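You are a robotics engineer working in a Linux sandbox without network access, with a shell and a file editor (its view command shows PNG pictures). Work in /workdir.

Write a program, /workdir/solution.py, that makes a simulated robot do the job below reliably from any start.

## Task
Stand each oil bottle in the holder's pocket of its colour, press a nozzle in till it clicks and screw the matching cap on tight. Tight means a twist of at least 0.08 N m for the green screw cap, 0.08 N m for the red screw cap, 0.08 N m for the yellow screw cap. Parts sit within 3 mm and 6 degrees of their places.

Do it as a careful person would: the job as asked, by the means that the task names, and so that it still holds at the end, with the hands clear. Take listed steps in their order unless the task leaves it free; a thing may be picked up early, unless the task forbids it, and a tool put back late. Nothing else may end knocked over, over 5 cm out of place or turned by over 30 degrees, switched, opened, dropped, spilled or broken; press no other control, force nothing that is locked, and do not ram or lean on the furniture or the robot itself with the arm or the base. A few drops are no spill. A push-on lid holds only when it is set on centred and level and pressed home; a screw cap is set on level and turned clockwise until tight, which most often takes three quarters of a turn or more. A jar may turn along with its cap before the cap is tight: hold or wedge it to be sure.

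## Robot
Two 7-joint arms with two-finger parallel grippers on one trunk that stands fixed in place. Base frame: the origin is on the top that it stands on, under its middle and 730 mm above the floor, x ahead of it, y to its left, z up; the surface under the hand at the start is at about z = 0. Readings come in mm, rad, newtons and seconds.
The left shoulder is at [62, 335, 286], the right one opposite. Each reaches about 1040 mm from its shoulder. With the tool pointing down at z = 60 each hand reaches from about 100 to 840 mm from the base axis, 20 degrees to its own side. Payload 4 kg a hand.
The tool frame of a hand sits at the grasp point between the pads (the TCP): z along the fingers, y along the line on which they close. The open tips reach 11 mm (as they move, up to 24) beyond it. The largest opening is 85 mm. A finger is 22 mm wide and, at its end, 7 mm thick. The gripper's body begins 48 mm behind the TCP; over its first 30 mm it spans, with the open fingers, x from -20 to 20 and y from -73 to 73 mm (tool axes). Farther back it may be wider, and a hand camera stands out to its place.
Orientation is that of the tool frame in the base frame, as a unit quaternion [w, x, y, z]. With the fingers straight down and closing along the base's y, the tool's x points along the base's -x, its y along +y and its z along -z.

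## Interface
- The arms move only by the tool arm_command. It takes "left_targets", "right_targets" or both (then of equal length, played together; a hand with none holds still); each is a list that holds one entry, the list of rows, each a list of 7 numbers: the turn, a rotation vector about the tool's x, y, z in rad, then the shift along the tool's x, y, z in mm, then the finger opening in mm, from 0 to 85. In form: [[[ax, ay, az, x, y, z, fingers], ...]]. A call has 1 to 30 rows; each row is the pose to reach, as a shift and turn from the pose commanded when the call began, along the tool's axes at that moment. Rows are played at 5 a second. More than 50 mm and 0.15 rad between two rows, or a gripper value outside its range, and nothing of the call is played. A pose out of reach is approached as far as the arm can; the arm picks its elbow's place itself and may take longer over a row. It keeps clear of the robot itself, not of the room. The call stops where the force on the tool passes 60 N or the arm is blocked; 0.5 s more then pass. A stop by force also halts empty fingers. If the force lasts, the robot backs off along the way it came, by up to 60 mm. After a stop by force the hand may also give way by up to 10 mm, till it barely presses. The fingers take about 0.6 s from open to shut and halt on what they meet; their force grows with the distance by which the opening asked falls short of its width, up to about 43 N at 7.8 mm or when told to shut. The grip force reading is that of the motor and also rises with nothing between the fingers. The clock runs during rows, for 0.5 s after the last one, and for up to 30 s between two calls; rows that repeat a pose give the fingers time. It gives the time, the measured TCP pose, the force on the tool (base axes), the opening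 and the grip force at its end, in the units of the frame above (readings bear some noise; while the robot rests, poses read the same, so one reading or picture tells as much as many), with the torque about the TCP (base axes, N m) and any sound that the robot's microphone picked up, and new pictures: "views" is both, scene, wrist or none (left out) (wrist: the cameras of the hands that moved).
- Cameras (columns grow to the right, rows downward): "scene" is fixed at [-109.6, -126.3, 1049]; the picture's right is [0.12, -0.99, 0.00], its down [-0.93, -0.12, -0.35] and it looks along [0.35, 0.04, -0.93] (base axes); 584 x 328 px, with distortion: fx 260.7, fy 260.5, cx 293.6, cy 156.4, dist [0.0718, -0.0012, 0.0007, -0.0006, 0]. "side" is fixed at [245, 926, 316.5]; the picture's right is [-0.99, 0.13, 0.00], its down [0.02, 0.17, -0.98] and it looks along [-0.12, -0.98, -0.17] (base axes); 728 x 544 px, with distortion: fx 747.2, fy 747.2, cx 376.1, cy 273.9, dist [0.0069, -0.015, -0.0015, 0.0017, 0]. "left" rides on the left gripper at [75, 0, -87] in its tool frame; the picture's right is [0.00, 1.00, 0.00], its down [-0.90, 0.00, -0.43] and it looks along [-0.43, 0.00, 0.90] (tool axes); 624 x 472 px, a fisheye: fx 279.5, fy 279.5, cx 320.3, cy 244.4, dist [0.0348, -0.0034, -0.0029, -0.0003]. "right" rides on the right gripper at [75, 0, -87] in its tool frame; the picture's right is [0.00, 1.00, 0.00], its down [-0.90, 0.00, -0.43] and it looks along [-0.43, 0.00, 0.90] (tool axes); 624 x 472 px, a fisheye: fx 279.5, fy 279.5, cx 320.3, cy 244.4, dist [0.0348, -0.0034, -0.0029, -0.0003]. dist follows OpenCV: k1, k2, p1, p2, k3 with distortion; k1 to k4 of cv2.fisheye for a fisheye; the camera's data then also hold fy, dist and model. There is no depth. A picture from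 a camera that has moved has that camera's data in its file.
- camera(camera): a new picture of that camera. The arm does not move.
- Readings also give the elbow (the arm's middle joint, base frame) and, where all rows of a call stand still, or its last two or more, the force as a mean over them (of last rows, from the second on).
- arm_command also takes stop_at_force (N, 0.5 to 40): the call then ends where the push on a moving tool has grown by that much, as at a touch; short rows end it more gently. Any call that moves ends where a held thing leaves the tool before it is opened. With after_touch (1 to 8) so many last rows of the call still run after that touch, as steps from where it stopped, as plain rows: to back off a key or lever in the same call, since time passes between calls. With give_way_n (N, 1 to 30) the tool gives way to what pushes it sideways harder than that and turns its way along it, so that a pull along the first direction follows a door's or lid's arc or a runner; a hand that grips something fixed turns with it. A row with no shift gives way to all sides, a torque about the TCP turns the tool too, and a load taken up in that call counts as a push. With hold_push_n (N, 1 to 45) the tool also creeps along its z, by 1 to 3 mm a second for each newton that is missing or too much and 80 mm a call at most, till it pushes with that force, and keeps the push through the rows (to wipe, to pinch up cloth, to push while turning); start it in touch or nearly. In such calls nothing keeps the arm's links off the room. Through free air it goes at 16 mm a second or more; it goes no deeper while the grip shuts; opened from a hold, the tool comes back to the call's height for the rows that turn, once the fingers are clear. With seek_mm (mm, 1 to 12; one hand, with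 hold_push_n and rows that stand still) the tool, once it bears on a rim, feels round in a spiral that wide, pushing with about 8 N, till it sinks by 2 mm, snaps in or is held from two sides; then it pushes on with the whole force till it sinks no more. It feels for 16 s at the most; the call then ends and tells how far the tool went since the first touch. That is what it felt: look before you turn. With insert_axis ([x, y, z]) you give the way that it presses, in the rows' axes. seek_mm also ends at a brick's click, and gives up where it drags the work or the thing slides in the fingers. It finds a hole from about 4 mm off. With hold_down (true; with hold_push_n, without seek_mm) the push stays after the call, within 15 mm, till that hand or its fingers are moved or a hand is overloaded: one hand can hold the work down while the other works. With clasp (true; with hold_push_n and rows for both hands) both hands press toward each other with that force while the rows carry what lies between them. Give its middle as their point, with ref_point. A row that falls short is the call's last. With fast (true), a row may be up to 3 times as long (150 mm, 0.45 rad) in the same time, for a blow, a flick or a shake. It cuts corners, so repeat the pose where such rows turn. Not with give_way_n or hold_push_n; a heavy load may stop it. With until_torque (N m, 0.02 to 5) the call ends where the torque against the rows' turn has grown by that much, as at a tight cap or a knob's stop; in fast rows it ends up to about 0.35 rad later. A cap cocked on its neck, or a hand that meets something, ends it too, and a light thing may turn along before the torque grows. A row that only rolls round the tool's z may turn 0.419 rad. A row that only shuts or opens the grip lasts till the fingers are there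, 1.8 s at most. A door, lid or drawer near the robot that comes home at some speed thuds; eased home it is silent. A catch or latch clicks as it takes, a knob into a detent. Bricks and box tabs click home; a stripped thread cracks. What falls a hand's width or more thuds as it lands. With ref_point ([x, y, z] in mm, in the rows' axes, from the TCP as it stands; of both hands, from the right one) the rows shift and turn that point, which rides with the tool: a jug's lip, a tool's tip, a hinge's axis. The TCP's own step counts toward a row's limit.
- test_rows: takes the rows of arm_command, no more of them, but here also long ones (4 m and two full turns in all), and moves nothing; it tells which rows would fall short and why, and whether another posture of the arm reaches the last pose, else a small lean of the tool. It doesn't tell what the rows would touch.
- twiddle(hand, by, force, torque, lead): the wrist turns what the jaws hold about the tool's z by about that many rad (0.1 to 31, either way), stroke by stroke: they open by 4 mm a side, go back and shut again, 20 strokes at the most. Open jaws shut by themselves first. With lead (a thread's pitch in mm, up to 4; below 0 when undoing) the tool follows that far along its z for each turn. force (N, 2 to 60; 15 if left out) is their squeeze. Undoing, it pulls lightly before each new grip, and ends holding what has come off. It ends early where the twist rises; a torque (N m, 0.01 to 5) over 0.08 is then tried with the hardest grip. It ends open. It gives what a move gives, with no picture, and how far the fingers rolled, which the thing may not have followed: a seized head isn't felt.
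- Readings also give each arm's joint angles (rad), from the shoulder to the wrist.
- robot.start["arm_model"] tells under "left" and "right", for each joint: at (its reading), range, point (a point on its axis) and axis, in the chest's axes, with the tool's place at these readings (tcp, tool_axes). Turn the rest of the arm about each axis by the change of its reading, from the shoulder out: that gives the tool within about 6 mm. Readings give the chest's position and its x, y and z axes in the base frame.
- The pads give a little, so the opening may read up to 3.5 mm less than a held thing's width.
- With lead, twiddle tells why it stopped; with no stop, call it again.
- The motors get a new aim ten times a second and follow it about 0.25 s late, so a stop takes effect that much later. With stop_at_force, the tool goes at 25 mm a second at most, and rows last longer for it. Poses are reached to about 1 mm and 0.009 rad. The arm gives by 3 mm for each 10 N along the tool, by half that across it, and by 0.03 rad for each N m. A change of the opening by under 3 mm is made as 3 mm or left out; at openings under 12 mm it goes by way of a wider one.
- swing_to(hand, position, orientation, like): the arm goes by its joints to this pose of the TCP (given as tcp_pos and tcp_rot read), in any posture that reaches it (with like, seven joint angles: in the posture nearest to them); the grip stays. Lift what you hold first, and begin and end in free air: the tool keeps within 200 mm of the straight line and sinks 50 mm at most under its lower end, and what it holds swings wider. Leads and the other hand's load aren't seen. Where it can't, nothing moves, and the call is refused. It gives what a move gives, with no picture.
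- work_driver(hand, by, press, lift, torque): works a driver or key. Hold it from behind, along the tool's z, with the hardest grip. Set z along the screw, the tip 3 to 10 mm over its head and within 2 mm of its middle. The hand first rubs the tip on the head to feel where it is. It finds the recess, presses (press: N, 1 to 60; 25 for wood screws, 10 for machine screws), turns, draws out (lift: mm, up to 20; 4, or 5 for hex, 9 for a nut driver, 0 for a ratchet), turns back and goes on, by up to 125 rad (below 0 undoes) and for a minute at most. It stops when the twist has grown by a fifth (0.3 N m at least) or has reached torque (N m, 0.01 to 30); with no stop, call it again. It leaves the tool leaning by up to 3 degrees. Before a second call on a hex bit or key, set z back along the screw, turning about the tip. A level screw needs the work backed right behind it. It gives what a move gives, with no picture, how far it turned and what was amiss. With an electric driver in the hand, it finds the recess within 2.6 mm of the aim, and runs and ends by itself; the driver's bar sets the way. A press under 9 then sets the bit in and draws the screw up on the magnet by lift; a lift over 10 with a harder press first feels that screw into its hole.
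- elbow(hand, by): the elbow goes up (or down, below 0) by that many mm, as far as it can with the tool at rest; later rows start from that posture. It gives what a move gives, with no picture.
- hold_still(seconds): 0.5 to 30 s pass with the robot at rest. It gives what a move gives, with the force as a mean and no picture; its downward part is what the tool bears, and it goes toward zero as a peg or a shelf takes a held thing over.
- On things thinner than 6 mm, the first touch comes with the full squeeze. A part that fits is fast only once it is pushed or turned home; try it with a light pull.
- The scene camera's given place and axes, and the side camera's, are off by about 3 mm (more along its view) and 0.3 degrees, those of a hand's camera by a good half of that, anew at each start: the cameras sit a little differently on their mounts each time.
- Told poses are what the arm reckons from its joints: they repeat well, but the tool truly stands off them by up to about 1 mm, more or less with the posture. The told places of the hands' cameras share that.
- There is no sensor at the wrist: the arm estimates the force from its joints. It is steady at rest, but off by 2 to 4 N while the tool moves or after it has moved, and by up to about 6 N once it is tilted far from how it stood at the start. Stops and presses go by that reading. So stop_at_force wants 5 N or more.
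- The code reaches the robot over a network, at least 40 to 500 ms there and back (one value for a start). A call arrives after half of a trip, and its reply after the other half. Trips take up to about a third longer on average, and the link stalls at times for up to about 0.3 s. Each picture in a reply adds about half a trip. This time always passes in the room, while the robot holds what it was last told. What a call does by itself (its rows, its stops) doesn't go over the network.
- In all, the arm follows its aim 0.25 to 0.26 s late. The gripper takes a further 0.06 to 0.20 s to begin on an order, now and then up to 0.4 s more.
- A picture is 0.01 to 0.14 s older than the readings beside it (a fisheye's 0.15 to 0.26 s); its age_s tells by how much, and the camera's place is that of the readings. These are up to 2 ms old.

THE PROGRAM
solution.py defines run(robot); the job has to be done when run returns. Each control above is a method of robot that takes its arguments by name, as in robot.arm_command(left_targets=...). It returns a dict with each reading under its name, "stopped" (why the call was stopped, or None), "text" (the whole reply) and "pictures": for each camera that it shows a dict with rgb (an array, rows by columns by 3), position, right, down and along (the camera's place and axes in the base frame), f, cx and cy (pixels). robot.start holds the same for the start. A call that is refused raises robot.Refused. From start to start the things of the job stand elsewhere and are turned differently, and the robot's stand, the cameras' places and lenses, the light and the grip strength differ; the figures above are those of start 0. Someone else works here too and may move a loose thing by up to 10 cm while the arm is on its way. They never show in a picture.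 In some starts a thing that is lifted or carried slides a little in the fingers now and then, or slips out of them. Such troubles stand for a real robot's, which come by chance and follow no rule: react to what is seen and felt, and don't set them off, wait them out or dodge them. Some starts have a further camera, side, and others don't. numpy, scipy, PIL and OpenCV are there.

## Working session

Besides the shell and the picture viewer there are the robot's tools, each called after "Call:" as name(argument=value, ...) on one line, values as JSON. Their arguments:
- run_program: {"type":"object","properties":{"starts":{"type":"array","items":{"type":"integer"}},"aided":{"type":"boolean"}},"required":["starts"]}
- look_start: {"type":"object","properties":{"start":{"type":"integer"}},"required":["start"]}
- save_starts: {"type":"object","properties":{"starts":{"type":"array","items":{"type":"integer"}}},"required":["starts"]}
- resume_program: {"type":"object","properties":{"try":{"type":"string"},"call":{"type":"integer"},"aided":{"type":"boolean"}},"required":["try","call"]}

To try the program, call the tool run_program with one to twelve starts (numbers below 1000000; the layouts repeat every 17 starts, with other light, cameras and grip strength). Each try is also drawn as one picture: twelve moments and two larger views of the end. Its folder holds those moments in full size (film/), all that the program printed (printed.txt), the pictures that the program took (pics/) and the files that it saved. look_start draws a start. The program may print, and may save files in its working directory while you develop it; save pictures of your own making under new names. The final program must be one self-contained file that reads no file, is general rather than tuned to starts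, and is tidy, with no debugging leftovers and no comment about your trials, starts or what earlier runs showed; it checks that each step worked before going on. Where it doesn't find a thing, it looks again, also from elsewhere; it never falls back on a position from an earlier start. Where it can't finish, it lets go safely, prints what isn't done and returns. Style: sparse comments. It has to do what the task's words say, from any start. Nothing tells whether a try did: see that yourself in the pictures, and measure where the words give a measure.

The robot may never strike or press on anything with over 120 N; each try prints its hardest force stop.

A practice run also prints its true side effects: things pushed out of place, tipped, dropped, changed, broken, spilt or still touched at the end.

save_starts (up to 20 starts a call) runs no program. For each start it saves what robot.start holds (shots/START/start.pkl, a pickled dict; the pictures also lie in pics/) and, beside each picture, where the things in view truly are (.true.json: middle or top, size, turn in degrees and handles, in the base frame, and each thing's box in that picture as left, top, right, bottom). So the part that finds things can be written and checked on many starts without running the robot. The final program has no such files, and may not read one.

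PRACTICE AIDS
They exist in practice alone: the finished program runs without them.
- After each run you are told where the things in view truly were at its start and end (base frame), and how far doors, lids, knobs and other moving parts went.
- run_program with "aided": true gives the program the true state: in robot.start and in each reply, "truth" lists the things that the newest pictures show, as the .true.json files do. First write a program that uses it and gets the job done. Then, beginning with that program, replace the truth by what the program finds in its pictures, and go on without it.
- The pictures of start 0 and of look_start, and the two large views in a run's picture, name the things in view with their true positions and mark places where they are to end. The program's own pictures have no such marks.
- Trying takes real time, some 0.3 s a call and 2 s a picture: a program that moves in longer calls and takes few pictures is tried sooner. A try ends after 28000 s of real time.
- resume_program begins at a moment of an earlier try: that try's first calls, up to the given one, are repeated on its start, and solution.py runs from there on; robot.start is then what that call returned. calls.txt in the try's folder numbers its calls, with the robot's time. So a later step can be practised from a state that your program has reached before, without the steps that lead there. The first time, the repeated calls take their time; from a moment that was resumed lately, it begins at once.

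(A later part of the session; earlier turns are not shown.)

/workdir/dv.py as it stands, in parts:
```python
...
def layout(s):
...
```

View /workdir/v/a.png

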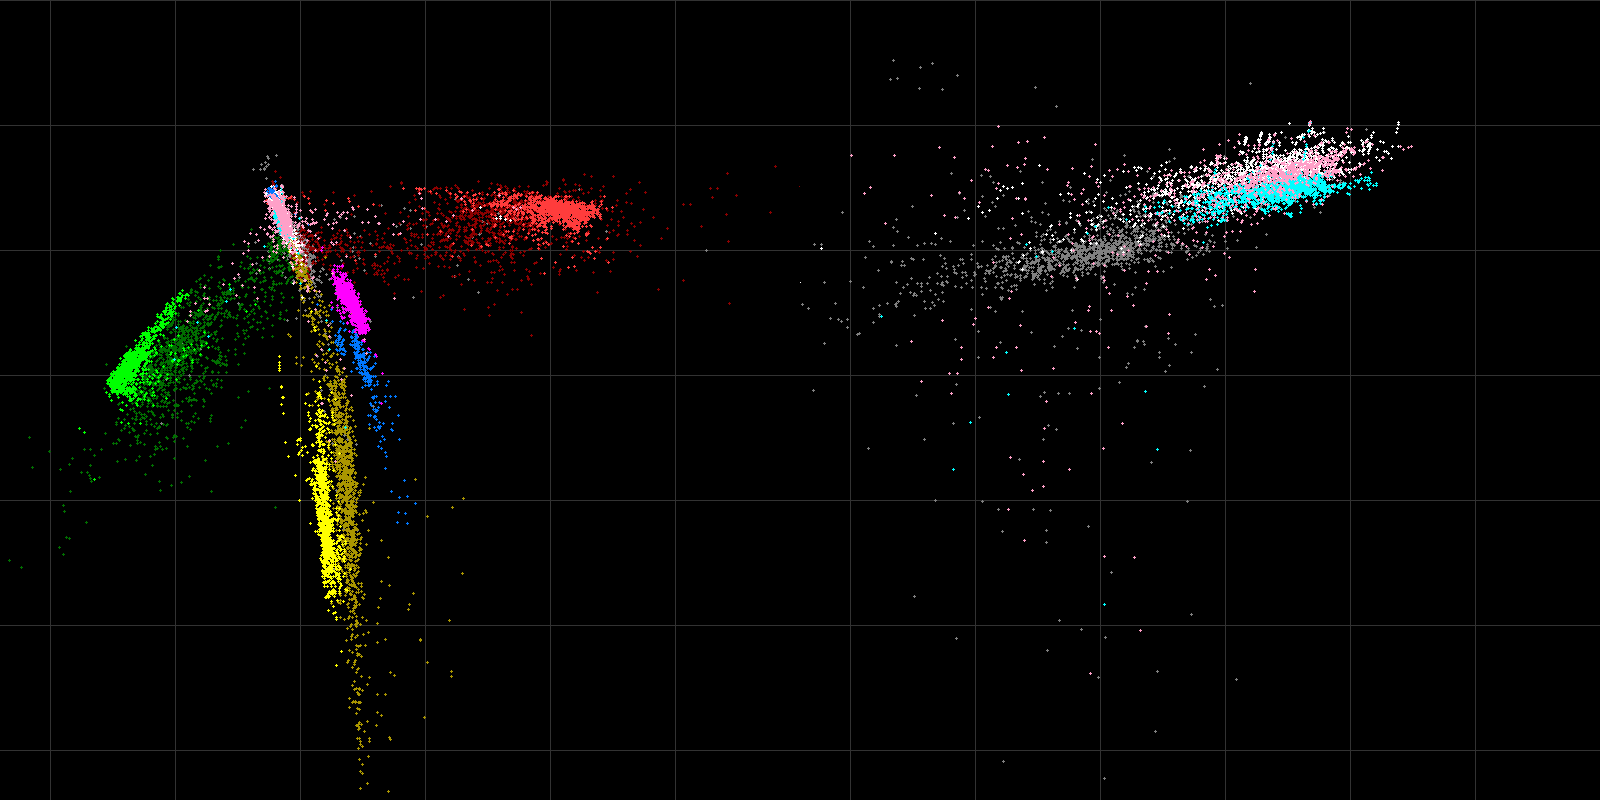

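```bash
cd /workdir && ls && cat build.py && cat src/a_geometry.py
```

```text
build.py
dbg_tail.py
dv.py
exp_survey.py
explib.py
mont.py
pics
runs
shots
solution.py
src
start0
v
import sys,glob,re
final='final' in sys.argv
txt=''.join(open(f).read() for f in sorted(glob.glob('/workdir/src/*.py')))
if final:
    txt=''.join(l for l in txt.splitlines(True) if '#DBG' not in l)
else:
    txt+='\n\n'+open('/workdir/dbg_tail.py').read()
for a in sys.argv[1:]:
    if a.endswith('.py'): txt+='\n\n'+open(a).read()
open('/workdir/solution.py','w').write(txt.rstrip()+'\n')
compile(txt,'solution.py','exec')
"""Stands three oil bottles in their holder, presses a nozzle into each and screws the caps on.

Lengths are in mm and angles in rad. Poses are 4x4 matrices in the base frame.
"""
import itertools
from collections import namedtuple

import cv2
import numpy as np
from scipy.sparse.csgraph import dijkstra
from scipy.spatial.transform import Rotation

X, Y, Z = np.eye(3)
DEG = np.pi / 180
HANDS = ("left", "right")
COLOURS = ("green", "red", "yellow")


class Trouble(Exception):
    """A step did not work; the job may go on after a fresh look."""


# ---------------------------------------------------------------- geometry

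def unit(v):
    return v / np.maximum(np.linalg.norm(v, axis=-1, keepdims=True), 1e-9)


def length(v):
    return np.linalg.norm(v, axis=-1)


def turn(vector):
    return Rotation.from_rotvec(vector).as_matrix()


def turn_vector(R):
    return Rotation.from_matrix(R).as_rotvec()


def pose(position=(0, 0, 0), R=np.eye(3)):
    T = np.eye(4)
    T[:3, :3], T[:3, 3] = R, position
    return T


def frame(y, z):
    """Rotation whose z is as given and whose y is as near to the given one as can be."""
    z = unit(z)
    x = unit(np.cross(y, z))
    return np.stack([x, np.cross(z, x), z], -1)


def heading(angle):
    return np.array([np.cos(angle), np.sin(angle), 0.0])


def moved(T, shift):
    return pose(T[:3, 3] + shift, T[:3, :3])


def apply(T, points):
    return np.asarray(points, float) @ np.swapaxes(T[..., :3, :3], -1, -2) + (
        T[:3, 3] if T.ndim == 2 else T[:, None, :3, 3])


def inverse(T):
    return np.linalg.inv(T)


def apart(A, B):
    """Distance and angle between two poses."""
    return length(A[:3, 3] - B[:3, 3]), length(turn_vector(A[:3, :3].T @ B[:3, :3]))


def between(A, B, step=25.0, angle=0.1):
    """Evenly spaced poses from just after A up to B."""
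    shift, spin = B[:3, 3] - A[:3, 3], turn_vector(A[:3, :3].T @ B[:3, :3])
    n = int(max(length(shift) / step, length(spin) / angle)) + 1
    share = np.arange(1, n + 1)[:, None] / n
    poses = np.tile(np.eye(4), (n, 1, 1))
    poses[:, :3, :3], poses[:, :3, 3] = A[:3, :3] @ turn(share * spin), A[:3, 3] + share * shift
    return poses


def through(corners, step=25.0, angle=0.1):
    return np.concatenate([between(a, b, step, angle) for a, b in zip(corners, corners[1:])])


def ring(z, hx, hy=None, r=None, cx=0.0, cy=0.0, n=7):
    """Outline of a rounded rectangle at height z; a circle if only hx is given."""
    hy, r = (hx, hx) if hy is None else (hy, r)
    a = np.concatenate([(k + np.linspace(0, 1, n)) * np.pi / 2 for k in range(4)])
    sx, sy = np.repeat([1, -1, -1, 1], n), np.repeat([1, 1, -1, -1], n)
    points = np.stack([cx + sx * (hx - r) + r * np.cos(a), cy + sy * (hy - r) + r * np.sin(a), 0 * a + z], 1)
    return points[length(points - np.roll(points, 1, 0)) > 1e-6]


class Solid(namedtuple("Solid", "T half r")):
    """A box with its four upright edges rounded, which may also be a cylinder."""

    def distance(self, points):
        q = np.abs((points - self.T[:3, 3]) @ self.T[:3, :3]) - (np.array(self.half) - (self.r, self.r, 0))
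        x, y, z = q[..., 0], q[..., 1], q[..., 2]
        side = np.hypot(np.maximum(x, 0), np.maximum(y, 0)) + np.minimum(np.maximum(x, y), 0) - self.r
        return np.hypot(np.maximum(side, 0), np.maximum(z, 0)) + np.minimum(np.maximum(side, z), 0)

    def grown(self, by):
        return Solid(self.T, np.array(self.half) + by, self.r + by)

    def corners(self):
        return apply(self.T, np.vstack([ring(s * self.half[2], *self.half[:2], self.r, n=4) for s in (-1, 1)]))


def rod(a, b, r):
    a, b = np.array(a, float), np.array(b, float)
    return Solid(pose((a + b) / 2, frame(np.array([0.3, 0.8, 0.52]), b - a)), (r, r, length(b - a) / 2), r)


def clearance(points, radii, solids, reach=60.0):
    """Least gap between each set of balls and the solids; gaps above reach count as reach."""
    flat = points.reshape(-1, 3)
    radii = np.broadcast_to(radii, points.shape[:-1]).ravel()
    gaps = np.full(len(flat), reach)
    squares = np.einsum("ij,ij->i", flat, flat)
    for solid in solids:
        centre = solid.T[:3, 3]
        near = np.flatnonzero(squares - 2 * flat @ centre + centre @ centre
                              < (radii + reach + length(solid.half)) ** 2)
        if len(near):
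            gaps[near] = np.minimum(gaps[near], solid.distance(flat[near]) - radii[near])
    return gaps.reshape(points.shape[:-1]).min(-1)


# ---------------------------------------------------------------- the things

BOTTLE_HEIGHT, CAP_HEIGHT, NOZZLE_HEIGHT, PLUG_LENGTH = 118.0, 39.0, 27.0, 8.0
HOLDER_HEIGHT, POCKET_PITCH = 41.0, 85.0

# Each shape is a list of convex pieces; its origin is the middle of its foot.
SHAPES = {
    "bottle": [np.vstack([ring(0, 23, 14, 7), ring(88, 23, 14, 7), ring(95, 20.5, 13.3, 8), ring(102, 11.5)]),
               np.vstack([ring(102, 10.3), ring(BOTTLE_HEIGHT, 10.3)])],
    "cap": [np.vstack([ring(0, 14), ring(38, 14), ring(CAP_HEIGHT, 13)])],
    "nozzle": [np.vstack([ring(0, 5.6), ring(1.2, 6.4), ring(PLUG_LENGTH, 6.4)]),
               np.vstack([ring(PLUG_LENGTH, 9), ring(19, 9)]),
               np.vstack([ring(19, 4), ring(NOZZLE_HEIGHT, 2.3)])],
    "holder": [np.vstack([ring(0, 130, 34, 0), ring(HOLDER_HEIGHT, 130, 34, 0)])],
    "stand": [np.vstack([ring(0, 65, 20, 0), ring(14, 65, 20, 0)])],
    "carton": [np.vstack([ring(0, 180, 140, 0), ring(200, 180, 140, 0)])],
    "leaflet": [np.vstack([ring(0, 210, 1, 0, cy=-95), ring(265, 210, 1, 0, cy=64)])],
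}


def bounding_solid(piece):
    low, high = piece.min(0), piece.max(0)
    half = (high - low) / 2
    return Solid(pose((low + high) / 2), half, half[0] if length(piece[:, :2]).max() < half[0] + 0.1 else 0.0)


SOLIDS = {kind: [bounding_solid(piece) for piece in pieces] for kind, pieces in SHAPES.items()}
SOLIDS["bottle"][0] = SOLIDS["bottle"][0]._replace(r=6.0)
SOLIDS["holder"].append(Solid(pose((0, 0, 3)), (152, 11, 3), 0.0))
SOLIDS["leaflet"] = [Solid(pose((0, -15.5, 132.5), turn(-31 * DEG * X)), (210, 3, 156), 0.0),
                     Solid(pose((0, 0, 2)), (210, 97, 2), 0.0),
                     Solid(pose((0, 48, 85)), (150, 40, 85), 0.0)]


class Thing:
    def __init__(self, kind, colour, T=None):
        self.kind, self.colour, self.T = kind, colour, T
        self.home = False

    def __str__(self):
        return f"{self.colour} {self.kind}"

    @property
    def axis(self):
        return self.T[:3, 2]

    @property
    def centre(self):
        return self.T[:3, 3] + self.axis * height(self.kind) / 2

    @property
    def upright(self):
        return self.axis[2] > 0.96

    def solids(self, T=None):
        T = self.T if T is None else T
        return [solid._replace(T=T @ solid.T) for solid in SOLIDS[self.kind]]


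def height(kind):
    return SHAPES[kind][-1][:, 2].max()


def standing(xy, yaw=0.0, z=0.0):
    return pose((xy[0], xy[1], z), turn(yaw * Z))


def resting(kind, centre, R):
    """Pose of a thing that is turned by R and rests on the table with its middle over centre."""
    T = pose(np.append(centre[:2], 0) - R[:, 2] * height(kind) / 2, R)
    return moved(T, -Z * apply(T, np.vstack(SHAPES[kind]))[:, 2].min())
```

```bash
cd /workdir && cat src/c_arm.py src/d_body.py && cat dbg_tail.py exp_survey.py dv.py mont.py
```

```text
# ---------------------------------------------------------------- the robot's shape

OPEN = 85.0
CAMERA_IN_TOOL = pose((75, 0, -87), frame(np.array([-0.9, 0, -0.43]), np.array([-0.43, 0, 0.9])))
MAST = [rod((0, 0, 0), (0, 0, 80), 46), Solid(pose((-19, 0, 89)), (91, 25, 11), 8.0),
        rod((0, 0, 90), (-240, 0, 930), 21), Solid(pose((-150, 0, 900)), (150, 130, 120), 0.0)]


def tip_reach(opening):
    """How far the fingertips stand out beyond the TCP."""
    return np.sqrt(57.0 ** 2 - (opening / 2 - 6) ** 2) - 32.65


def finger_joints(opening):
    """Knuckles of the finger on the +y side as (y, z): inner link, outer link, each from palm to finger."""
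    half, tip = opening / 2, tip_reach(opening)
    swing = 0.8 * (1 - opening / OPEN) - 0.117
    return np.array([(13.2, -77), (half + 7.7, tip - 44.5),
                     (30.6 + 31.7 * np.cos(swing), -83.3 + 31.7 * np.sin(swing)), (half + 25.5, tip - 51)])


def hand_balls(opening):
    """The hand as balls (x, y, z, radius) in the tool frame."""
    half, tip = opening / 2, tip_reach(opening)
    a, b, c, d = finger_joints(opening)
    finger = [(x, half + y, tip - z, 1) for x in (-10, -3.3, 3.3, 10) for y in (1, 6.5) for z in (1, 9, 18, 28)]
    finger += [(x, half + 10, tip - z, 3) for x in (-5, 5) for z in (11, 20, 30)]
    finger += [(x, *p, 7) for x in (-13, 13) for p in np.linspace(a, b, 5)]
    finger += [(x, *p, 7.5) for x in (-8, 8) for p in [*np.linspace(c, d, 5), (b + d) / 2]]
    finger += [(0, 22, -86, 20), (-45, 5, -95, 14), (-45, 5, -109, 14), (60, 10, -152, 17), (60, 30, -152, 17)]
    body = [(27 * np.cos(t), 27 * np.sin(t), -114, 12) for t in np.arange(8) * np.pi / 4]
    body += [(0, 0, -96, 30), (81, 0, -99, 21), (54, 0, -113, 8), (0, 0, -309, 56)]
    body += [(0, 0, z, 41) for z in (-145, -175, -205, -235, -265)]
    finger = np.array(finger, float)
    return np.vstack([finger, finger * (1, -1, 1, 1), body])


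def thing_balls(kind):
    points = np.vstack([np.linspace(piece[0] * 0 + Z * piece[:, 2].min(), Z * piece[:, 2].max(), 2)
                        for piece in SHAPES[kind]] + [piece[::2] for piece in SHAPES[kind]])
    if kind == "bottle":
        points = np.vstack([points] + [ring(z, 23, 14, 7, n=3) for z in range(15, 88, 15)])
    return np.c_[points, np.zeros(len(points))]


def hand_clearance(poses, balls, solids, floor=0.0):
    """Gap between balls that ride with the tool and the solids; the gap to the table counts floor more."""
    points = apply(poses, balls[:, :3])
    table = (points[..., 2] - balls[:, 3]).min(-1) + floor
    return np.minimum(clearance(points, balls[:, 3], solids, 40.0), table)


def euler_zyz(R):
    """Euler angles with the first within a quarter turn of zero, and their twin."""
    a = np.stack([np.arctan2(R[..., 1, 2], R[..., 0, 2]), np.arccos(np.clip(R[..., 2, 2], -1, 1)),
                  np.arctan2(R[..., 2, 1], -R[..., 2, 0])], -1)
    return a, np.stack([wrap(a[..., 0] + np.pi), -a[..., 1], wrap(a[..., 2] + np.pi)], -1)


def wrap(angle):
    return (angle + np.pi) % (2 * np.pi) - np.pi


class Arm:
    """Kinematics of one arm."""

    def __init__(self, hand, start):
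        model = start["arm_model"][hand]
        chest = pose(start["chest position"], np.array(start["chest axes"]).T)
        self.hand, self.side = hand, 1 if hand == "left" else -1
        self.at, self.limits = np.array(model["at"]), np.array(model["range"])
        self.points = apply(chest, model["point"])
        self.axes = unit(np.array(model["axis"]) @ chest[:3, :3].T)
        _, y, z = np.array(model["tool_axes"])
        self.tool = chest @ pose(model["tcp"], frame(y, z))
        tool, points, axes = (a[0] for a in self.forward(np.zeros((1, 7))))
        self.signs = np.sign(axes.sum(1))
        self.tool_at_zero = tool[:3, :3]
        self.shoulder = np.append(points[0, :2], points[1, 2])
        self.upper, self.fore, self.wrist = np.diff([points[1, 2], points[3, 2], points[5, 2], tool[2, 3]])
        self.column = [rod(self.shoulder * (1, 1, 0), self.shoulder - 60 * Z, 47),
                       rod(self.shoulder - 75 * Z, self.shoulder + 60 * Z, 68),
                       Solid(pose(self.shoulder * (1, 1, 0) + (-40, 0, 45)), (14, 28, 45), 0.0)]

    def forward(self, q):
        """Tool poses, joint points and joint axes for rows of joint angles."""
        R, shift, points, axes = np.tile(np.eye(3), (len(q), 1, 1)), np.zeros((len(q), 3)), [], []
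        for point, axis, angle in zip(self.points, self.axes, (q - self.at).T):
            points.append(R @ point + shift)
            axes.append(R @ axis)
            K = np.cross(np.eye(3), axis)
            R = R @ (np.eye(3) + np.sin(angle)[:, None, None] * K + (1 - np.cos(angle))[:, None, None] * (K @ K))
            shift = points[-1] - R @ point
        tool = np.tile(np.eye(4), (len(q), 1, 1))
        tool[:, :3, :3], tool[:, :3, 3] = R @ self.tool[:3, :3], R @ self.tool[:3, 3] + shift
        return tool, np.stack(points, 1), np.stack(axes, 1)

    def solve(self, poses, swivel):
        """Approximate joint angles with the elbow swivelled away from straight up; NaN where out of reach."""
        reach = poses[:, :3, 3] - self.wrist * poses[:, :3, 2] - self.shoulder
        span = length(reach)
        along = reach / span[:, None]
        with np.errstate(invalid="ignore"):
            lift = np.arccos((self.upper ** 2 + span ** 2 - self.fore ** 2) / (2 * self.upper * span))[:, None]
        across = unit(np.cross(Z, along))
        out = np.cos(swivel) * np.cross(along, across) + np.sin(swivel) * across
        upper = np.cos(lift) * along + np.sin(lift) * out
        fore = (reach - self.upper * upper) / self.fore
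        hinge = unit(np.cross(upper, fore)) * self.signs[3]
        a, b = euler_zyz(frame(hinge, upper))
        shoulder = np.where(np.abs(a[:, 2:]) < np.abs(b[:, 2:]), a, b)
        a, b = euler_zyz(np.swapaxes(frame(hinge, fore), 1, 2) @ poses[:, :3, :3] @ self.tool_at_zero.T)
        wrist = np.where(np.abs(a[:, :1]) < np.abs(b[:, :1]) + 1.2 * np.sign(a[:, 1:2] * self.signs[5]), a, b)
        bend = np.arccos(np.clip((upper * fore).sum(1), -1, 1)) * self.signs[3]
        return np.c_[shoulder, bend, wrist] * self.signs

    def slack(self, q):
        """Distance of the nearest joint from its end; negative where q is not a posture."""
        return np.nan_to_num(np.minimum(q - self.limits[:, 0], self.limits[:, 1] - q).min(-1), nan=-1.0)

    def follow(self, q, poses):
        """Postures in which the arm goes through the poses with the least joint motion, or None."""
        postures = []
        for goal in poses:
            for _ in range(8):
                tool, points, axes = (a[0] for a in self.forward(q[None]))
                error = np.r_[(goal[:3, 3] - tool[:3, 3]) / 300, turn_vector(goal[:3, :3] @ tool[:3, :3].T)]
                if length(error) < 0.004:
                    break
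                J = np.c_[np.cross(axes, tool[:3, 3] - points) / 300, axes].T
                q = q + J.T @ np.linalg.solve(J @ J.T + 1e-3 * np.eye(6), error)
            else:
                return None
            if self.slack(q) < 0.03 or q[3] < 0.3:
                return None
            postures.append(q)
        return np.array(postures)

    def link_solids(self, q, opening):
        tool, points, _ = (a[0] for a in self.forward(q[None]))
        hand = Solid(tool @ pose((15, 0, -72)), (85, max(48, opening / 2 + 32), 97), 30.0)
        return [rod(points[1], points[3], 52), rod(points[3], points[5], 50), hand,
                rod(points[3] - 55 * Z, points[3] + 55 * Z, 62),
                rod(points[5] - 50 * tool[:3, 2], points[6], 50)]

    def link_clearance(self, q, solids):
        """Gap between the arm's two long links and the solids, the table, or its own hand."""
        tool, points, _ = self.forward(q)
        shoulder, elbow, wrist = points[:, 1], points[:, 3], points[:, 5]
        upper = np.linspace(shoulder, elbow, 8, axis=1)[:, 2:]
        links = np.concatenate([upper, np.linspace(elbow, wrist, 7, axis=1)[:, 1:]], 1)
        radii = np.array([48, 48, 48, 48, 52, 62, 52, 48, 44, 44, 48, 54])
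        gap = np.minimum(clearance(links, radii, solids), (links[..., 2] - radii).min(1))
        hand = apply(tool, [(0, 0, -220), (0, 0, -140), (0, 0, -50), (70, 0, -110), (60, 0, -150)])
        own = length(hand[:, :, None] - upper[:, None]) - np.array([42, 55, 60, 28, 45])[:, None] - 50
        return np.minimum(gap, own.min((1, 2)))


# ---------------------------------------------------------------- moving

def slab(top):
    return Solid(pose((0, 0, top - 500)), (3000, 3000, 500), 0.0)


def downward(yaw=0.0):
    """Tool pointing down, with the camera on the side opposite to yaw."""
    return turn(yaw * Z) @ np.diag([-1.0, 1.0, -1.0])


class Body:
    """The robot: its readings, and moves that keep track of the commanded poses."""

    def __init__(self, robot):
        self.robot, self.reading = robot, robot.start
        self.arms = {hand: Arm(hand, robot.start) for hand in HANDS}
        self.aim = {hand: self.tool(hand) for hand in HANDS}
        self.opening = {hand: min(self.width(hand), OPEN) for hand in HANDS}
        self.parks = {hand: self.park_posture(arm) for hand, arm in self.arms.items()}
        self.random = np.random.default_rng(0)

    @staticmethod
    def park_posture(arm):
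        T = pose(arm.shoulder + (235, arm.side * 200, 120), downward(arm.side * 100 * DEG))
        return arm.follow(arm.solve(T[None], 0.0)[0], [T])[0]

    def tool(self, hand):
        w, *v = self.reading[hand + "_tcp_rot"]
        return pose(self.reading[hand + "_tcp_pos"], Rotation.from_quat([*v, w]).as_matrix())

    def joints(self, hand):
        return np.array(self.reading[hand + "_joint angles"])

    def width(self, hand):
        return self.reading[hand + "_gripper_width"]

    def force(self, hand):
        return np.array(self.reading[hand + "_force"])

    def call(self, name, **arguments):
        try:
            reply = getattr(self.robot, name)(**arguments)
        except self.robot.Refused as refusal:
            raise Trouble(f"{name} was refused: {refusal}") from None
        self.reading = {**self.reading, **reply}
        dbg_call(self, name, arguments, reply)  #DBG
        return reply

    def rows(self, hand, poses):
        steps = inverse(self.aim[hand]) @ poses
        rows = np.c_[turn_vector(steps[:, :3, :3]), steps[:, :3, 3], np.full(len(steps), self.opening[hand])]
        return {hand + "_targets": [rows.tolist()]}

    def play(self, hand, poses, **options):
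        """Goes through the poses; tells whether the last one was reached without a stop."""
        poses = np.array(poses)
        while len(poses):
            reach = length(turn_vector(self.aim[hand][:3, :3].T @ poses[:30, :3, :3]))
            count = int(np.argmax(reach > 2.8)) or 30
            part, poses = poses[:count], poses[count:]
            reply = self.call("arm_command", **self.rows(hand, part), **options)
            if reply["stopped"] or "out of reach" in reply["text"] or "hold_push_n" in options:
                self.aim[hand] = self.tool(hand)
                return False
            self.aim[hand] = part[-1]
        return True

    def go(self, hand, *corners, step=30.0, angle=0.12, **options):
        return self.play(hand, through([self.aim[hand], *corners], step, angle), **options)

    def must_go(self, hand, *corners, **options):
        if not self.go(hand, *corners, **options):
            raise Trouble(f"the {hand} hand was stopped on its way")

    def jaws(self, hand, opening):
        self.opening[hand] = float(np.clip(opening, 0, OPEN))
        self.play(hand, [self.aim[hand]] * 3)

    def can_follow(self, hand, poses):
        """Asks the robot whether it would reach these poses, one after another."""
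        poses = poses[np.unique(np.linspace(0, len(poses) - 1, 30).round().astype(int))]
        try:
            return "every row is in reach" in self.robot.test_rows(**self.rows(hand, poses))["text"]
        except self.robot.Refused:
            return False

    def own_solids(self, hand, parked=False):
        """What of the robot this hand's arm must avoid: (for the hand, for the links)."""
        other = HANDS[hand == "left"]
        q = self.parks[other] if parked else self.joints(other)
        rest = MAST + self.arms[other].column + self.arms[other].link_solids(q, OPEN)
        return rest + self.arms[hand].column, rest

    def swing_gap(self, hand, q, solids):
        arm = self.arms[hand]
        for_hand, for_links = self.own_solids(hand)
        gap = hand_clearance(arm.forward(q)[0], hand_balls(self.opening[hand]), solids + for_hand)
        return np.minimum(gap, arm.link_clearance(q, solids + for_links))

    def route(self, hand, goal, solids):
        """Postures between which straight joint moves stay clear, found in a lazily checked road map."""
        arm, start = self.arms[hand], self.joints(hand)
        margin = min(22.0, *(self.swing_gap(hand, np.array([start, goal]), solids) - 2))

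        def clear(a, b):
            return self.swing_gap(hand, np.linspace(a, b, int(np.abs(b - a).max() / 0.04) + 2), solids).min() > margin

        if clear(start, goal):
            return [start, goal]
        nodes = []
        for q in np.linspace(start, goal, 5):
            T = arm.forward(q[None])[0][0]
            for shift in ((0, 0, 70), (0, 0, 160), (90, 0, 90), (150, 0, 220), (0, 0, 280)):
                lifted = arm.follow(q, between(T, moved(T, shift), 60))
                nodes += [] if lifted is None else [lifted[-1]]
            nodes += [np.append(self.parks[hand][:6], q[6]), *(q + self.random.normal(0, 0.35, (12, 7)))]
        nodes = np.array(nodes)
        nodes = nodes[(arm.slack(nodes) > 0.05) & (arm.forward(nodes)[0][:, 2, 2] < -0.3)]
        nodes = np.vstack([start, goal, nodes[self.swing_gap(hand, nodes, solids) > margin + 5]])
        steps = np.abs(nodes[:, None] - nodes)
        cost = steps.max(-1) + 0.3 * steps[..., :6].sum(-1) + 0.4
        passed = set()
        for _ in range(400):
            total, before = dijkstra(cost, indices=0, return_predecessors=True)
            if np.isinf(total[1]):
                break
            path = [1]
            while path[0]:
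                path.insert(0, before[path[0]])
            for edge in zip(path, path[1:]):
                if edge not in passed and not clear(*nodes[list(edge)]):
                    cost[edge] = cost[edge[::-1]] = 0
                    break
                passed.add(edge)
            else:
                return list(nodes[path])
        raise Trouble(f"no clear way for the {hand} arm")

    def swing(self, hand, goal, solids):
        """Takes the arm to a posture, in swings short enough to run as they were checked."""
        arm = self.arms[hand]
        route = self.route(hand, goal, solids)
        for a, b in zip(route, route[1:]):
            for q in np.linspace(a, b, int(np.abs(b - a)[:6].max() / 0.9) + 2)[1:]:
                T = arm.forward(q[None])[0][0]
                *v, w = Rotation.from_matrix(T[:3, :3]).as_quat().tolist()
                reply = self.call("swing_to", hand=hand, position=T[:3, 3].tolist(), orientation=[w, *v],
                                  like=q.tolist())
                arrived = not reply["stopped"] and apart(self.tool(hand), T)[0] < 4
                self.aim[hand] = T if arrived else self.tool(hand)
                if not arrived:
                    raise Trouble(f"the {hand} arm was stopped in a swing")

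    def park(self, hand, solids):
        if np.abs(self.joints(hand) - self.parks[hand]).max() > 0.15:
            self.swing(hand, self.parks[hand], solids)


import pickle as _pickle, time as _time
_DBG = {"log": [], "n": 0, "t0": _time.time()}


def dbg_call(body, name, arguments, r):
    _DBG["n"] += 1
    hand = arguments.get("hand") or next((h for h in HANDS if h + "_targets" in arguments), None)
    opts = {k: v for k, v in arguments.items() if not k.endswith("_targets") and k not in ("hand", "position", "orientation", "like")}
    extra = {k: v for k, v in r.items() if not k.startswith(("left_", "right_", "chest", "stopped")) and k not in ("text", "t", "truth", "pictures") and "joints allow" not in k}
    if hand:
        more = ""
        if name == "swing_to":
            more = f" dq {np.abs(body.joints(hand) - arguments['like']).max():.2f}"
        T = body.tool(hand)
        print(f"  .[{getattr(body.robot, '_n', 0)}] t{r['t']} {name} {hand} {opts or ''} p{r[hand + '_tcp_pos']} tilt{np.degrees(np.arccos(-T[2, 2])):.0f} F{r[hand + '_force']} w{r[hand + '_gripper_width']}/{r[hand + '_gripper_force']}{more} {(r['stopped'] or '')[:70]} {extra or ''}")
    _DBG["log"].append({k: v for k, v in (body.reading | {"pictures": {}} | r).items() if k != "text" and k != "arm_model"} | {"call": name, "hand": hand})


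def dbg(*a):
    print("  #", *a)


def dbg_save(start):
    for r in [start] + _DBG["log"]:
        for p in r.get("pictures", {}).values():
            if "rgb" in p and not isinstance(p["rgb"], bytes):
                p["rgb"] = cv2.imencode(".png", p["rgb"])[1].tobytes()
    _pickle.dump([start] + _DBG["log"], open("log.pkl", "wb"))
def run(robot):
    import sys,io; sys.stdout=open('out.txt','w')
    b=Body(robot); S=[slab(275)]
    try:
        for h in HANDS:
            T=b.aim[h]; b.go(h,moved(T,Z*max(0,325-T[2,3])))
        for h in HANDS: b.park(h,S)
        for c in ('scene','left','right'): b.call('camera',camera=c)
        for h,pts in (('left',[(250,290,90),(220,30,90),(450,150,150)]),('right',[(250,-290,-90),(150,-100,-90),(480,-130,-150)])):
            for x,y,yaw in pts:
                T=pose((x,y,330),downward(yaw*DEG)); A=b.arms[h]
                q=A.follow(A.solve(T[None],0.)[0],[T])[0]
                b.swing(h,q,S); b.call('camera',camera=h)
            b.park(h,S)
    finally:
        dbg_save(dict(robot.start))
        sys.stdout.flush(); sys.stdout=sys.__stdout__
        print('real',_time.time()-_DBG['t0'])
import numpy as np,cv2,pickle,json
from scipy.spatial.transform import Rotation as Rot
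def q2R(q): return Rot.from_quat([q[1],q[2],q[3],q[0]]).as_matrix()
def proj(c,P):
    P=np.asarray(P,float); M=np.array([c['right'],c['down'],c['along']]); X=(P-np.array(c['position']))@M.T
    d=c['dist']
    if c['model']=='fisheye':
        r=np.hypot(X[...,0],X[...,1])+1e-9; t=np.arctan2(r,X[...,2]); t2=t*t
        s=t*(1+t2*(d[0]+t2*(d[1]+t2*(d[2]+t2*d[3]))))/r; u,v=X[...,0]*s,X[...,1]*s
    else:
        x,y=X[...,0]/X[...,2],X[...,1]/X[...,2]; r=x*x+y*y; k=1+r*(d[0]+r*(d[1]+r*d[4]))
        u=x*k+2*d[2]*x*y+d[3]*(r+2*x*x); v=y*k+d[2]*(r+2*y*y)+2*d[3]*x*y
    return np.stack([c['cx']+c['f']*u,c['cy']+c['fy']*v],-1)
def ray(c,uv):
    uv=np.asarray(uv,float).reshape(-1,1,2); K=np.array([[c['f'],0,c['cx']],[0,c['fy'],c['cy']],[0,0,1]])
    n=(cv2.fisheye.undistortPoints(uv,K,np.array(c['dist'])) if c['model']=='fisheye' else cv2.undistortPoints(uv,K,np.array(c['dist']))).reshape(-1,2)
    d=np.c_[n,np.ones(len(n))]@np.array([c['right'],c['down'],c['along']]); return d/np.linalg.norm(d,axis=1)[:,None]
def hit(c,uv,z=0):
    d=ray(c,uv); o=np.array(c['position']); return o+d*((z-o[2])/d[:,2])[:,None]
def line(im,c,a,b,col,sc=1,n=12):
    p=(proj(c,np.linspace(a,b,n))+.5)*sc-.5
    cv2.polylines(im,[np.round(p*16).astype(np.int32)],False,col,1,cv2.LINE_AA,4)
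def box(im,c,cen,half,R=np.eye(3),col=(0,255,255),sc=1):
    import itertools
    V=np.array(list(itertools.product((-1,1),repeat=3)))
    for i in range(8):
        for j in range(i):
            if np.abs(V[i]-V[j]).sum()==2: line(im,c,cen+R@(V[i]*half),cen+R@(V[j]*half),col,sc)
def bgr(c,sc=1,g=1):
    im=c['rgb'][...,::-1].copy()
    if g!=1: im=(255*(im/255.)**g).astype(np.uint8)
    return cv2.resize(im,None,fx=sc,fy=sc,interpolation=cv2.INTER_CUBIC)
def load(run):
    import glob
    L=pickle.load(open(glob.glob(f'/workdir/runs/{run}*/log.pkl')[0],'rb'))
    for r in L:
        for p in r.get('pictures',{}).values():
            if isinstance(p['rgb'],bytes): p['rgb']=cv2.imdecode(np.frombuffer(p['rgb'],np.uint8),1)
    return L
def grid(ims,cols,path='v/a.png',sc=1):
    H=max(i.shape[0] for i in ims);W=max(i.shape[1] for i in ims)
    ims=[np.pad(i if i.ndim==3 else np.dstack([i]*3),((0,H-i.shape[0]),(0,W-i.shape[1]),(0,0))) for i in ims]
    while len(ims)%cols: ims.append(ims[0]*0)
    im=np.vstack([np.hstack(ims[i:i+cols]) for i in range(0,len(ims),cols)])
    cv2.imwrite('/workdir/'+path,cv2.resize(im,None,fx=sc,fy=sc,interpolation=cv2.INTER_AREA))
NAMES={'amla oil bottle':('bottle','green'),'hibiscus oil bottle':('bottle','red'),'sesame oil bottle':('bottle','yellow'),'green screw cap':('cap','green'),'red screw cap':('cap','red'),'yellow screw cap':('cap','yellow'),'white nozzle':('nozzle','white'),'leaflet':('leaflet','white'),'nozzle stand':('stand','wood'),'spare carton':('carton','wood')}
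def layout(s):
    import glob
    th={}
    for f in glob.glob(f'/workdir/shots/{s%17}/pics/*.true.json'):
        for t in json.load(open(f))['things']: th[(t['name'],tuple(t['centre']))]=t
    out=[(*NAMES[t['name']],np.array(t['centre']),t['yaw']) for t in th.values()]
    _,_,c,y=next(o for o in out if o[0]=='stand'); R=Rot.from_euler('z',y,degrees=True).as_matrix()
    out.append(('holder','white',c*[1,1,0]+R@[-265,-45,20.5],y))
    if not any(o[0]=='carton' for o in out): out.append(('carton','wood',c*[1,1,0]+R@[315,45,100],y+7))
    return out
SURVEYS=[17,18,19,20,22,24,25,28,29,30,31]
import cv2,numpy as np,sys
# usage: mont.py out cols scale files[:x0,y0,x1,y1]...
out,cols,sc=sys.argv[1],int(sys.argv[2]),float(sys.argv[3])
ims=[]
for f in sys.argv[4:]:
    c=None
    if ':' in f: f,c=f.split(':'); c=[int(x) for x in c.split(',')]
    im=cv2.imread(f)
    if c: im=im[c[1]:c[3],c[0]:c[2]]
    ims.append(cv2.resize(im,None,fx=sc,fy=sc,interpolation=cv2.INTER_CUBIC if sc>=1 else cv2.INTER_AREA))
H=max(i.shape[0] for i in ims);W=max(i.shape[1] for i in ims)
ims=[np.pad(i,((0,H-i.shape[0]),(0,W-i.shape[1]),(0,0))) for i in ims]
while len(ims)%cols: ims.append(ims[0]*0)
cv2.imwrite(out,np.vstack([np.hstack(ims[i:i+cols]) for i in range(0,len(ims),cols)]))
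```

```bash
cd /workdir && python3 mont.py v/a.png 2 1.3 start0/pics/000_scene.png start0/pics/000_side.png start0/pics/000_left.png start0/pics/000_right.png && python3 -c "
from dv import *
for s in range(17):
    print(s,[(k[0]+c[0],tuple(int(x) for x in p[:2]),int(y)) for k,c,p,y in layout(s)])
"
```

```text
0 [('bg', (332, 322), 144), ('br', (184, 268), -3), ('by', (296, 65), 18), ('nw', (63, -244), 95), ('cg', (52, -82), -163), ('nw', (85, 61), 142), ('cr', (377, -260), 72), ('nw', (182, -147), 169), ('cy', (87, -176), -114), ('lw', (453, -2), -95), ('sw', (255, -235), -90), ('cw', (300, -550), -83), ('hw', (209, 30), -90)]
1 [('bg', (109, -188), -89), ('br', (312, -128), -114), ('by', (119, -119), -161), ('nw', (740, -52), 97), ('cg', (675, -319), 137), ('nw', (512, -146), -138), ('cr', (434, -138), -150), ('nw', (477, -207), 11), ('cy', (470, 61), 172), ('lw', (461, 245), -2), ('sw', (685, 5), 0), ('hw', (420, -40), 0), ('cw', (1000, 50), 7)]
2 [('bg', (193, 300), 83), ('br', (300, 94), 139), ('by', (103, -120), -42), ('nw', (290, -269), -47), ('cg', (381, -304), 62), ('nw', (349, -80), 149), ('cr', (201, -290), -178), ('nw', (139, -187), 52), ('cy', (197, -122), -142), ('lw', (548, -81), -95), ('cw', (350, -700), -83), ('sw', (305, -385), -90), ('hw', (259, -120), -90)]
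3 [('bg', (231, 206), 132), ('br', (317, 247), 99), ('by', (171, 84), -20), ('nw', (370, -275), -118), ('cg', (353, -179), -34), ('nw', (336, -1), -109), ('cr', (198, -102), -158), ('nw', (154, -248), 148), ('cy', (74, -122), -37), ('lw', (549, -22), -94), ('sw', (305, -285), -90), ('hw', (259, -20), -90), ('cw', (350, -600), -83)]
4 [('bg', (86, 207), 91), ('br', (298, 399), -107), ('by', (389, 446), -88), ('nw', (317, 63), -44), ('cg', (387, -29), 47), ('nw', (156, 151), -164), ('cr', (142, -265), 17), ('nw', (113, -189), -114), ('cy', (99, -37), 136), ('lw', (548, 52), -97), ('sw', (305, -185), -90), ('hw', (259, 80), -90), ('cw', (350, -500), -83)]
5 [('bg', (22, 217), -54), ('br', (209, 498), -43), ('by', (87, 133), 130), ('nw', (167, 131), -158), ('cg', (167, -147), -178), ('nw', (156, -319), 23), ('cr', (244, -186), -37), ('nw', (171, -68), 125), ('cy', (347, 198), 14), ('lw', (496, 70), -88), ('sw', (305, -185), -90), ('hw', (259, 80), -90), ('cw', (350, -500), -83)]
6 [('bg', (174, 358), -47), ('br', (352, 428), -27), ('by', (346, 310), 70), ('nw', (173, -73), 151), ('cg', (137, 129), -162), ('nw', (75, -101), -57), ('cr', (377, 19), 91), ('nw', (251, -72), 121), ('cy', (406, 110), -133), ('lw', (555, 110), -87), ('sw', (305, -135), -90), ('hw', (259, 130), -90), ('cw', (350, -450), -83)]
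7 [('bg', (337, 370), 113), ('br', (349, 216), 103), ('by', (173, 304), 143), ('nw', (369, 291), 29), ('cg', (195, 197), -135), ('nw', (168, 81), 69), ('cr', (371, 47), 69), ('nw', (198, 6), 26), ('cy', (395, 133), 50), ('lw', (543, 240), -92), ('sw', (305, -85), -90), ('hw', (259, 180), -90), ('cw', (350, -400), -83)]
8 [('bg', (314, 273), -138), ('br', (172, 328), -151), ('by', (127, 188), -80), ('nw', (61, 68), 59), ('cg', (114, 107), 67), ('nw', (303, 188), 76), ('cr', (196, -71), 154), ('nw', (59, -182), -156), ('cy', (308, 37), -99), ('lw', (487, 131), -86), ('sw', (255, -135), -90), ('hw', (209, 130), -90), ('cw', (300, -450), -83)]
9 [('bg', (371, -14), -139), ('br', (195, 82), 29), ('by', (113, 47), -25), ('nw', (393, -77), -58), ('cg', (156, -344), 93), ('nw', (334, -156), -54), ('cr', (195, -230), 121), ('nw', (157, -116), -12), ('cy', (145, -35), 140), ('lw', (555, -32), -86), ('cw', (350, -600), -83), ('sw', (305, -285), -90), ('hw', (259, -20), -90)]
10 [('bg', (82, 138), 97), ('br', (327, 216), 100), ('by', (382, 142), -92), ('nw', (226, -229), -139), ('cg', (416, -295), 50), ('nw', (63, -82), 47), ('cr', (399, -133), -106), ('nw', (82, -234), -4), ('cy', (375, 29), 62), ('lw', (555, -31), -93), ('sw', (305, -285), -90), ('cw', (350, -600), -83), ('hw', (259, -20), -90)]
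11 [('bg', (350, 486), 90), ('br', (183, 264), -96), ('by', (327, 386), -61), ('nw', (376, 226), 96), ('cg', (39, 80), -88), ('nw', (170, 65), 23), ('cr', (434, 12), 41), ('nw', (309, 182), -145), ('cy', (355, 44), -117), ('lw', (555, 279), -82), ('sw', (305, -85), -90), ('hw', (259, 180), -90), ('cw', (350, -400), -83)]
12 [('bg', (160, 98), 91), ('br', (220, 308), 5), ('by', (277, 311), 82), ('nw', (329, 51), -98), ('cg', (167, -154), -159), ('nw', (272, 86), -178), ('cr', (280, -19), -37), ('nw', (414, -51), -54), ('cy', (45, -129), 77), ('lw', (505, 228), -89), ('sw', (255, -135), -90), ('hw', (209, 130), -90), ('cw', (300, -450), -83)]
13 [('bg', (160, 368), 5), ('br', (74, 440), -72), ('by', (354, 362), -98), ('nw', (343, 105), 104), ('cg', (197, -29), -174), ('nw', (332, 196), -113), ('cr', (184, 160), -81), ('nw', (92, 74), 32), ('cy', (58, -101), -105), ('lw', (548, 268), -87), ('sw', (305, -85), -90), ('hw', (259, 180), -90), ('cw', (350, -400), -83)]
14 [('bg', (286, 18), -89), ('br', (196, 225), 140), ('by', (311, 410), 50), ('nw', (147, -125), 38), ('cg', (15, -235), -107), ('nw', (80, -28), 81), ('cr', (351, -127), 159), ('nw', (290, -130), -58), ('cy', (109, 25), 127), ('lw', (443, 129), -84), ('sw', (255, -235), -90), ('hw', (209, 30), -90), ('cw', (300, -550), -83)]
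15 [('bg', (157, 228), 140), ('br', (257, 315), -47), ('by', (104, 49), -113), ('nw', (140, -24), 170), ('cg', (316, -96), 66), ('nw', (61, -172), 81), ('cr', (184, -199), 106), ('nw', (127, -140), 118), ('cy', (245, -216), -5), ('lw', (497, 2), -93), ('sw', (305, -285), -90), ('cw', (350, -600), -83), ('hw', (259, -20), -90)]
16 [('bg', (241, 328), 47), ('br', (357, 221), -63), ('by', (90, 187), -118), ('nw', (177, -86), -2), ('cg', (192, -32), -93), ('nw', (372, -119), 8), ('cr', (138, -180), 106), ('nw', (178, 101), -100), ('cy', (116, 98), -100), ('lw', (542, 27), -82), ('sw', (305, -185), -90), ('hw', (259, 80), -90), ('cw', (350, -500), -83)]
```

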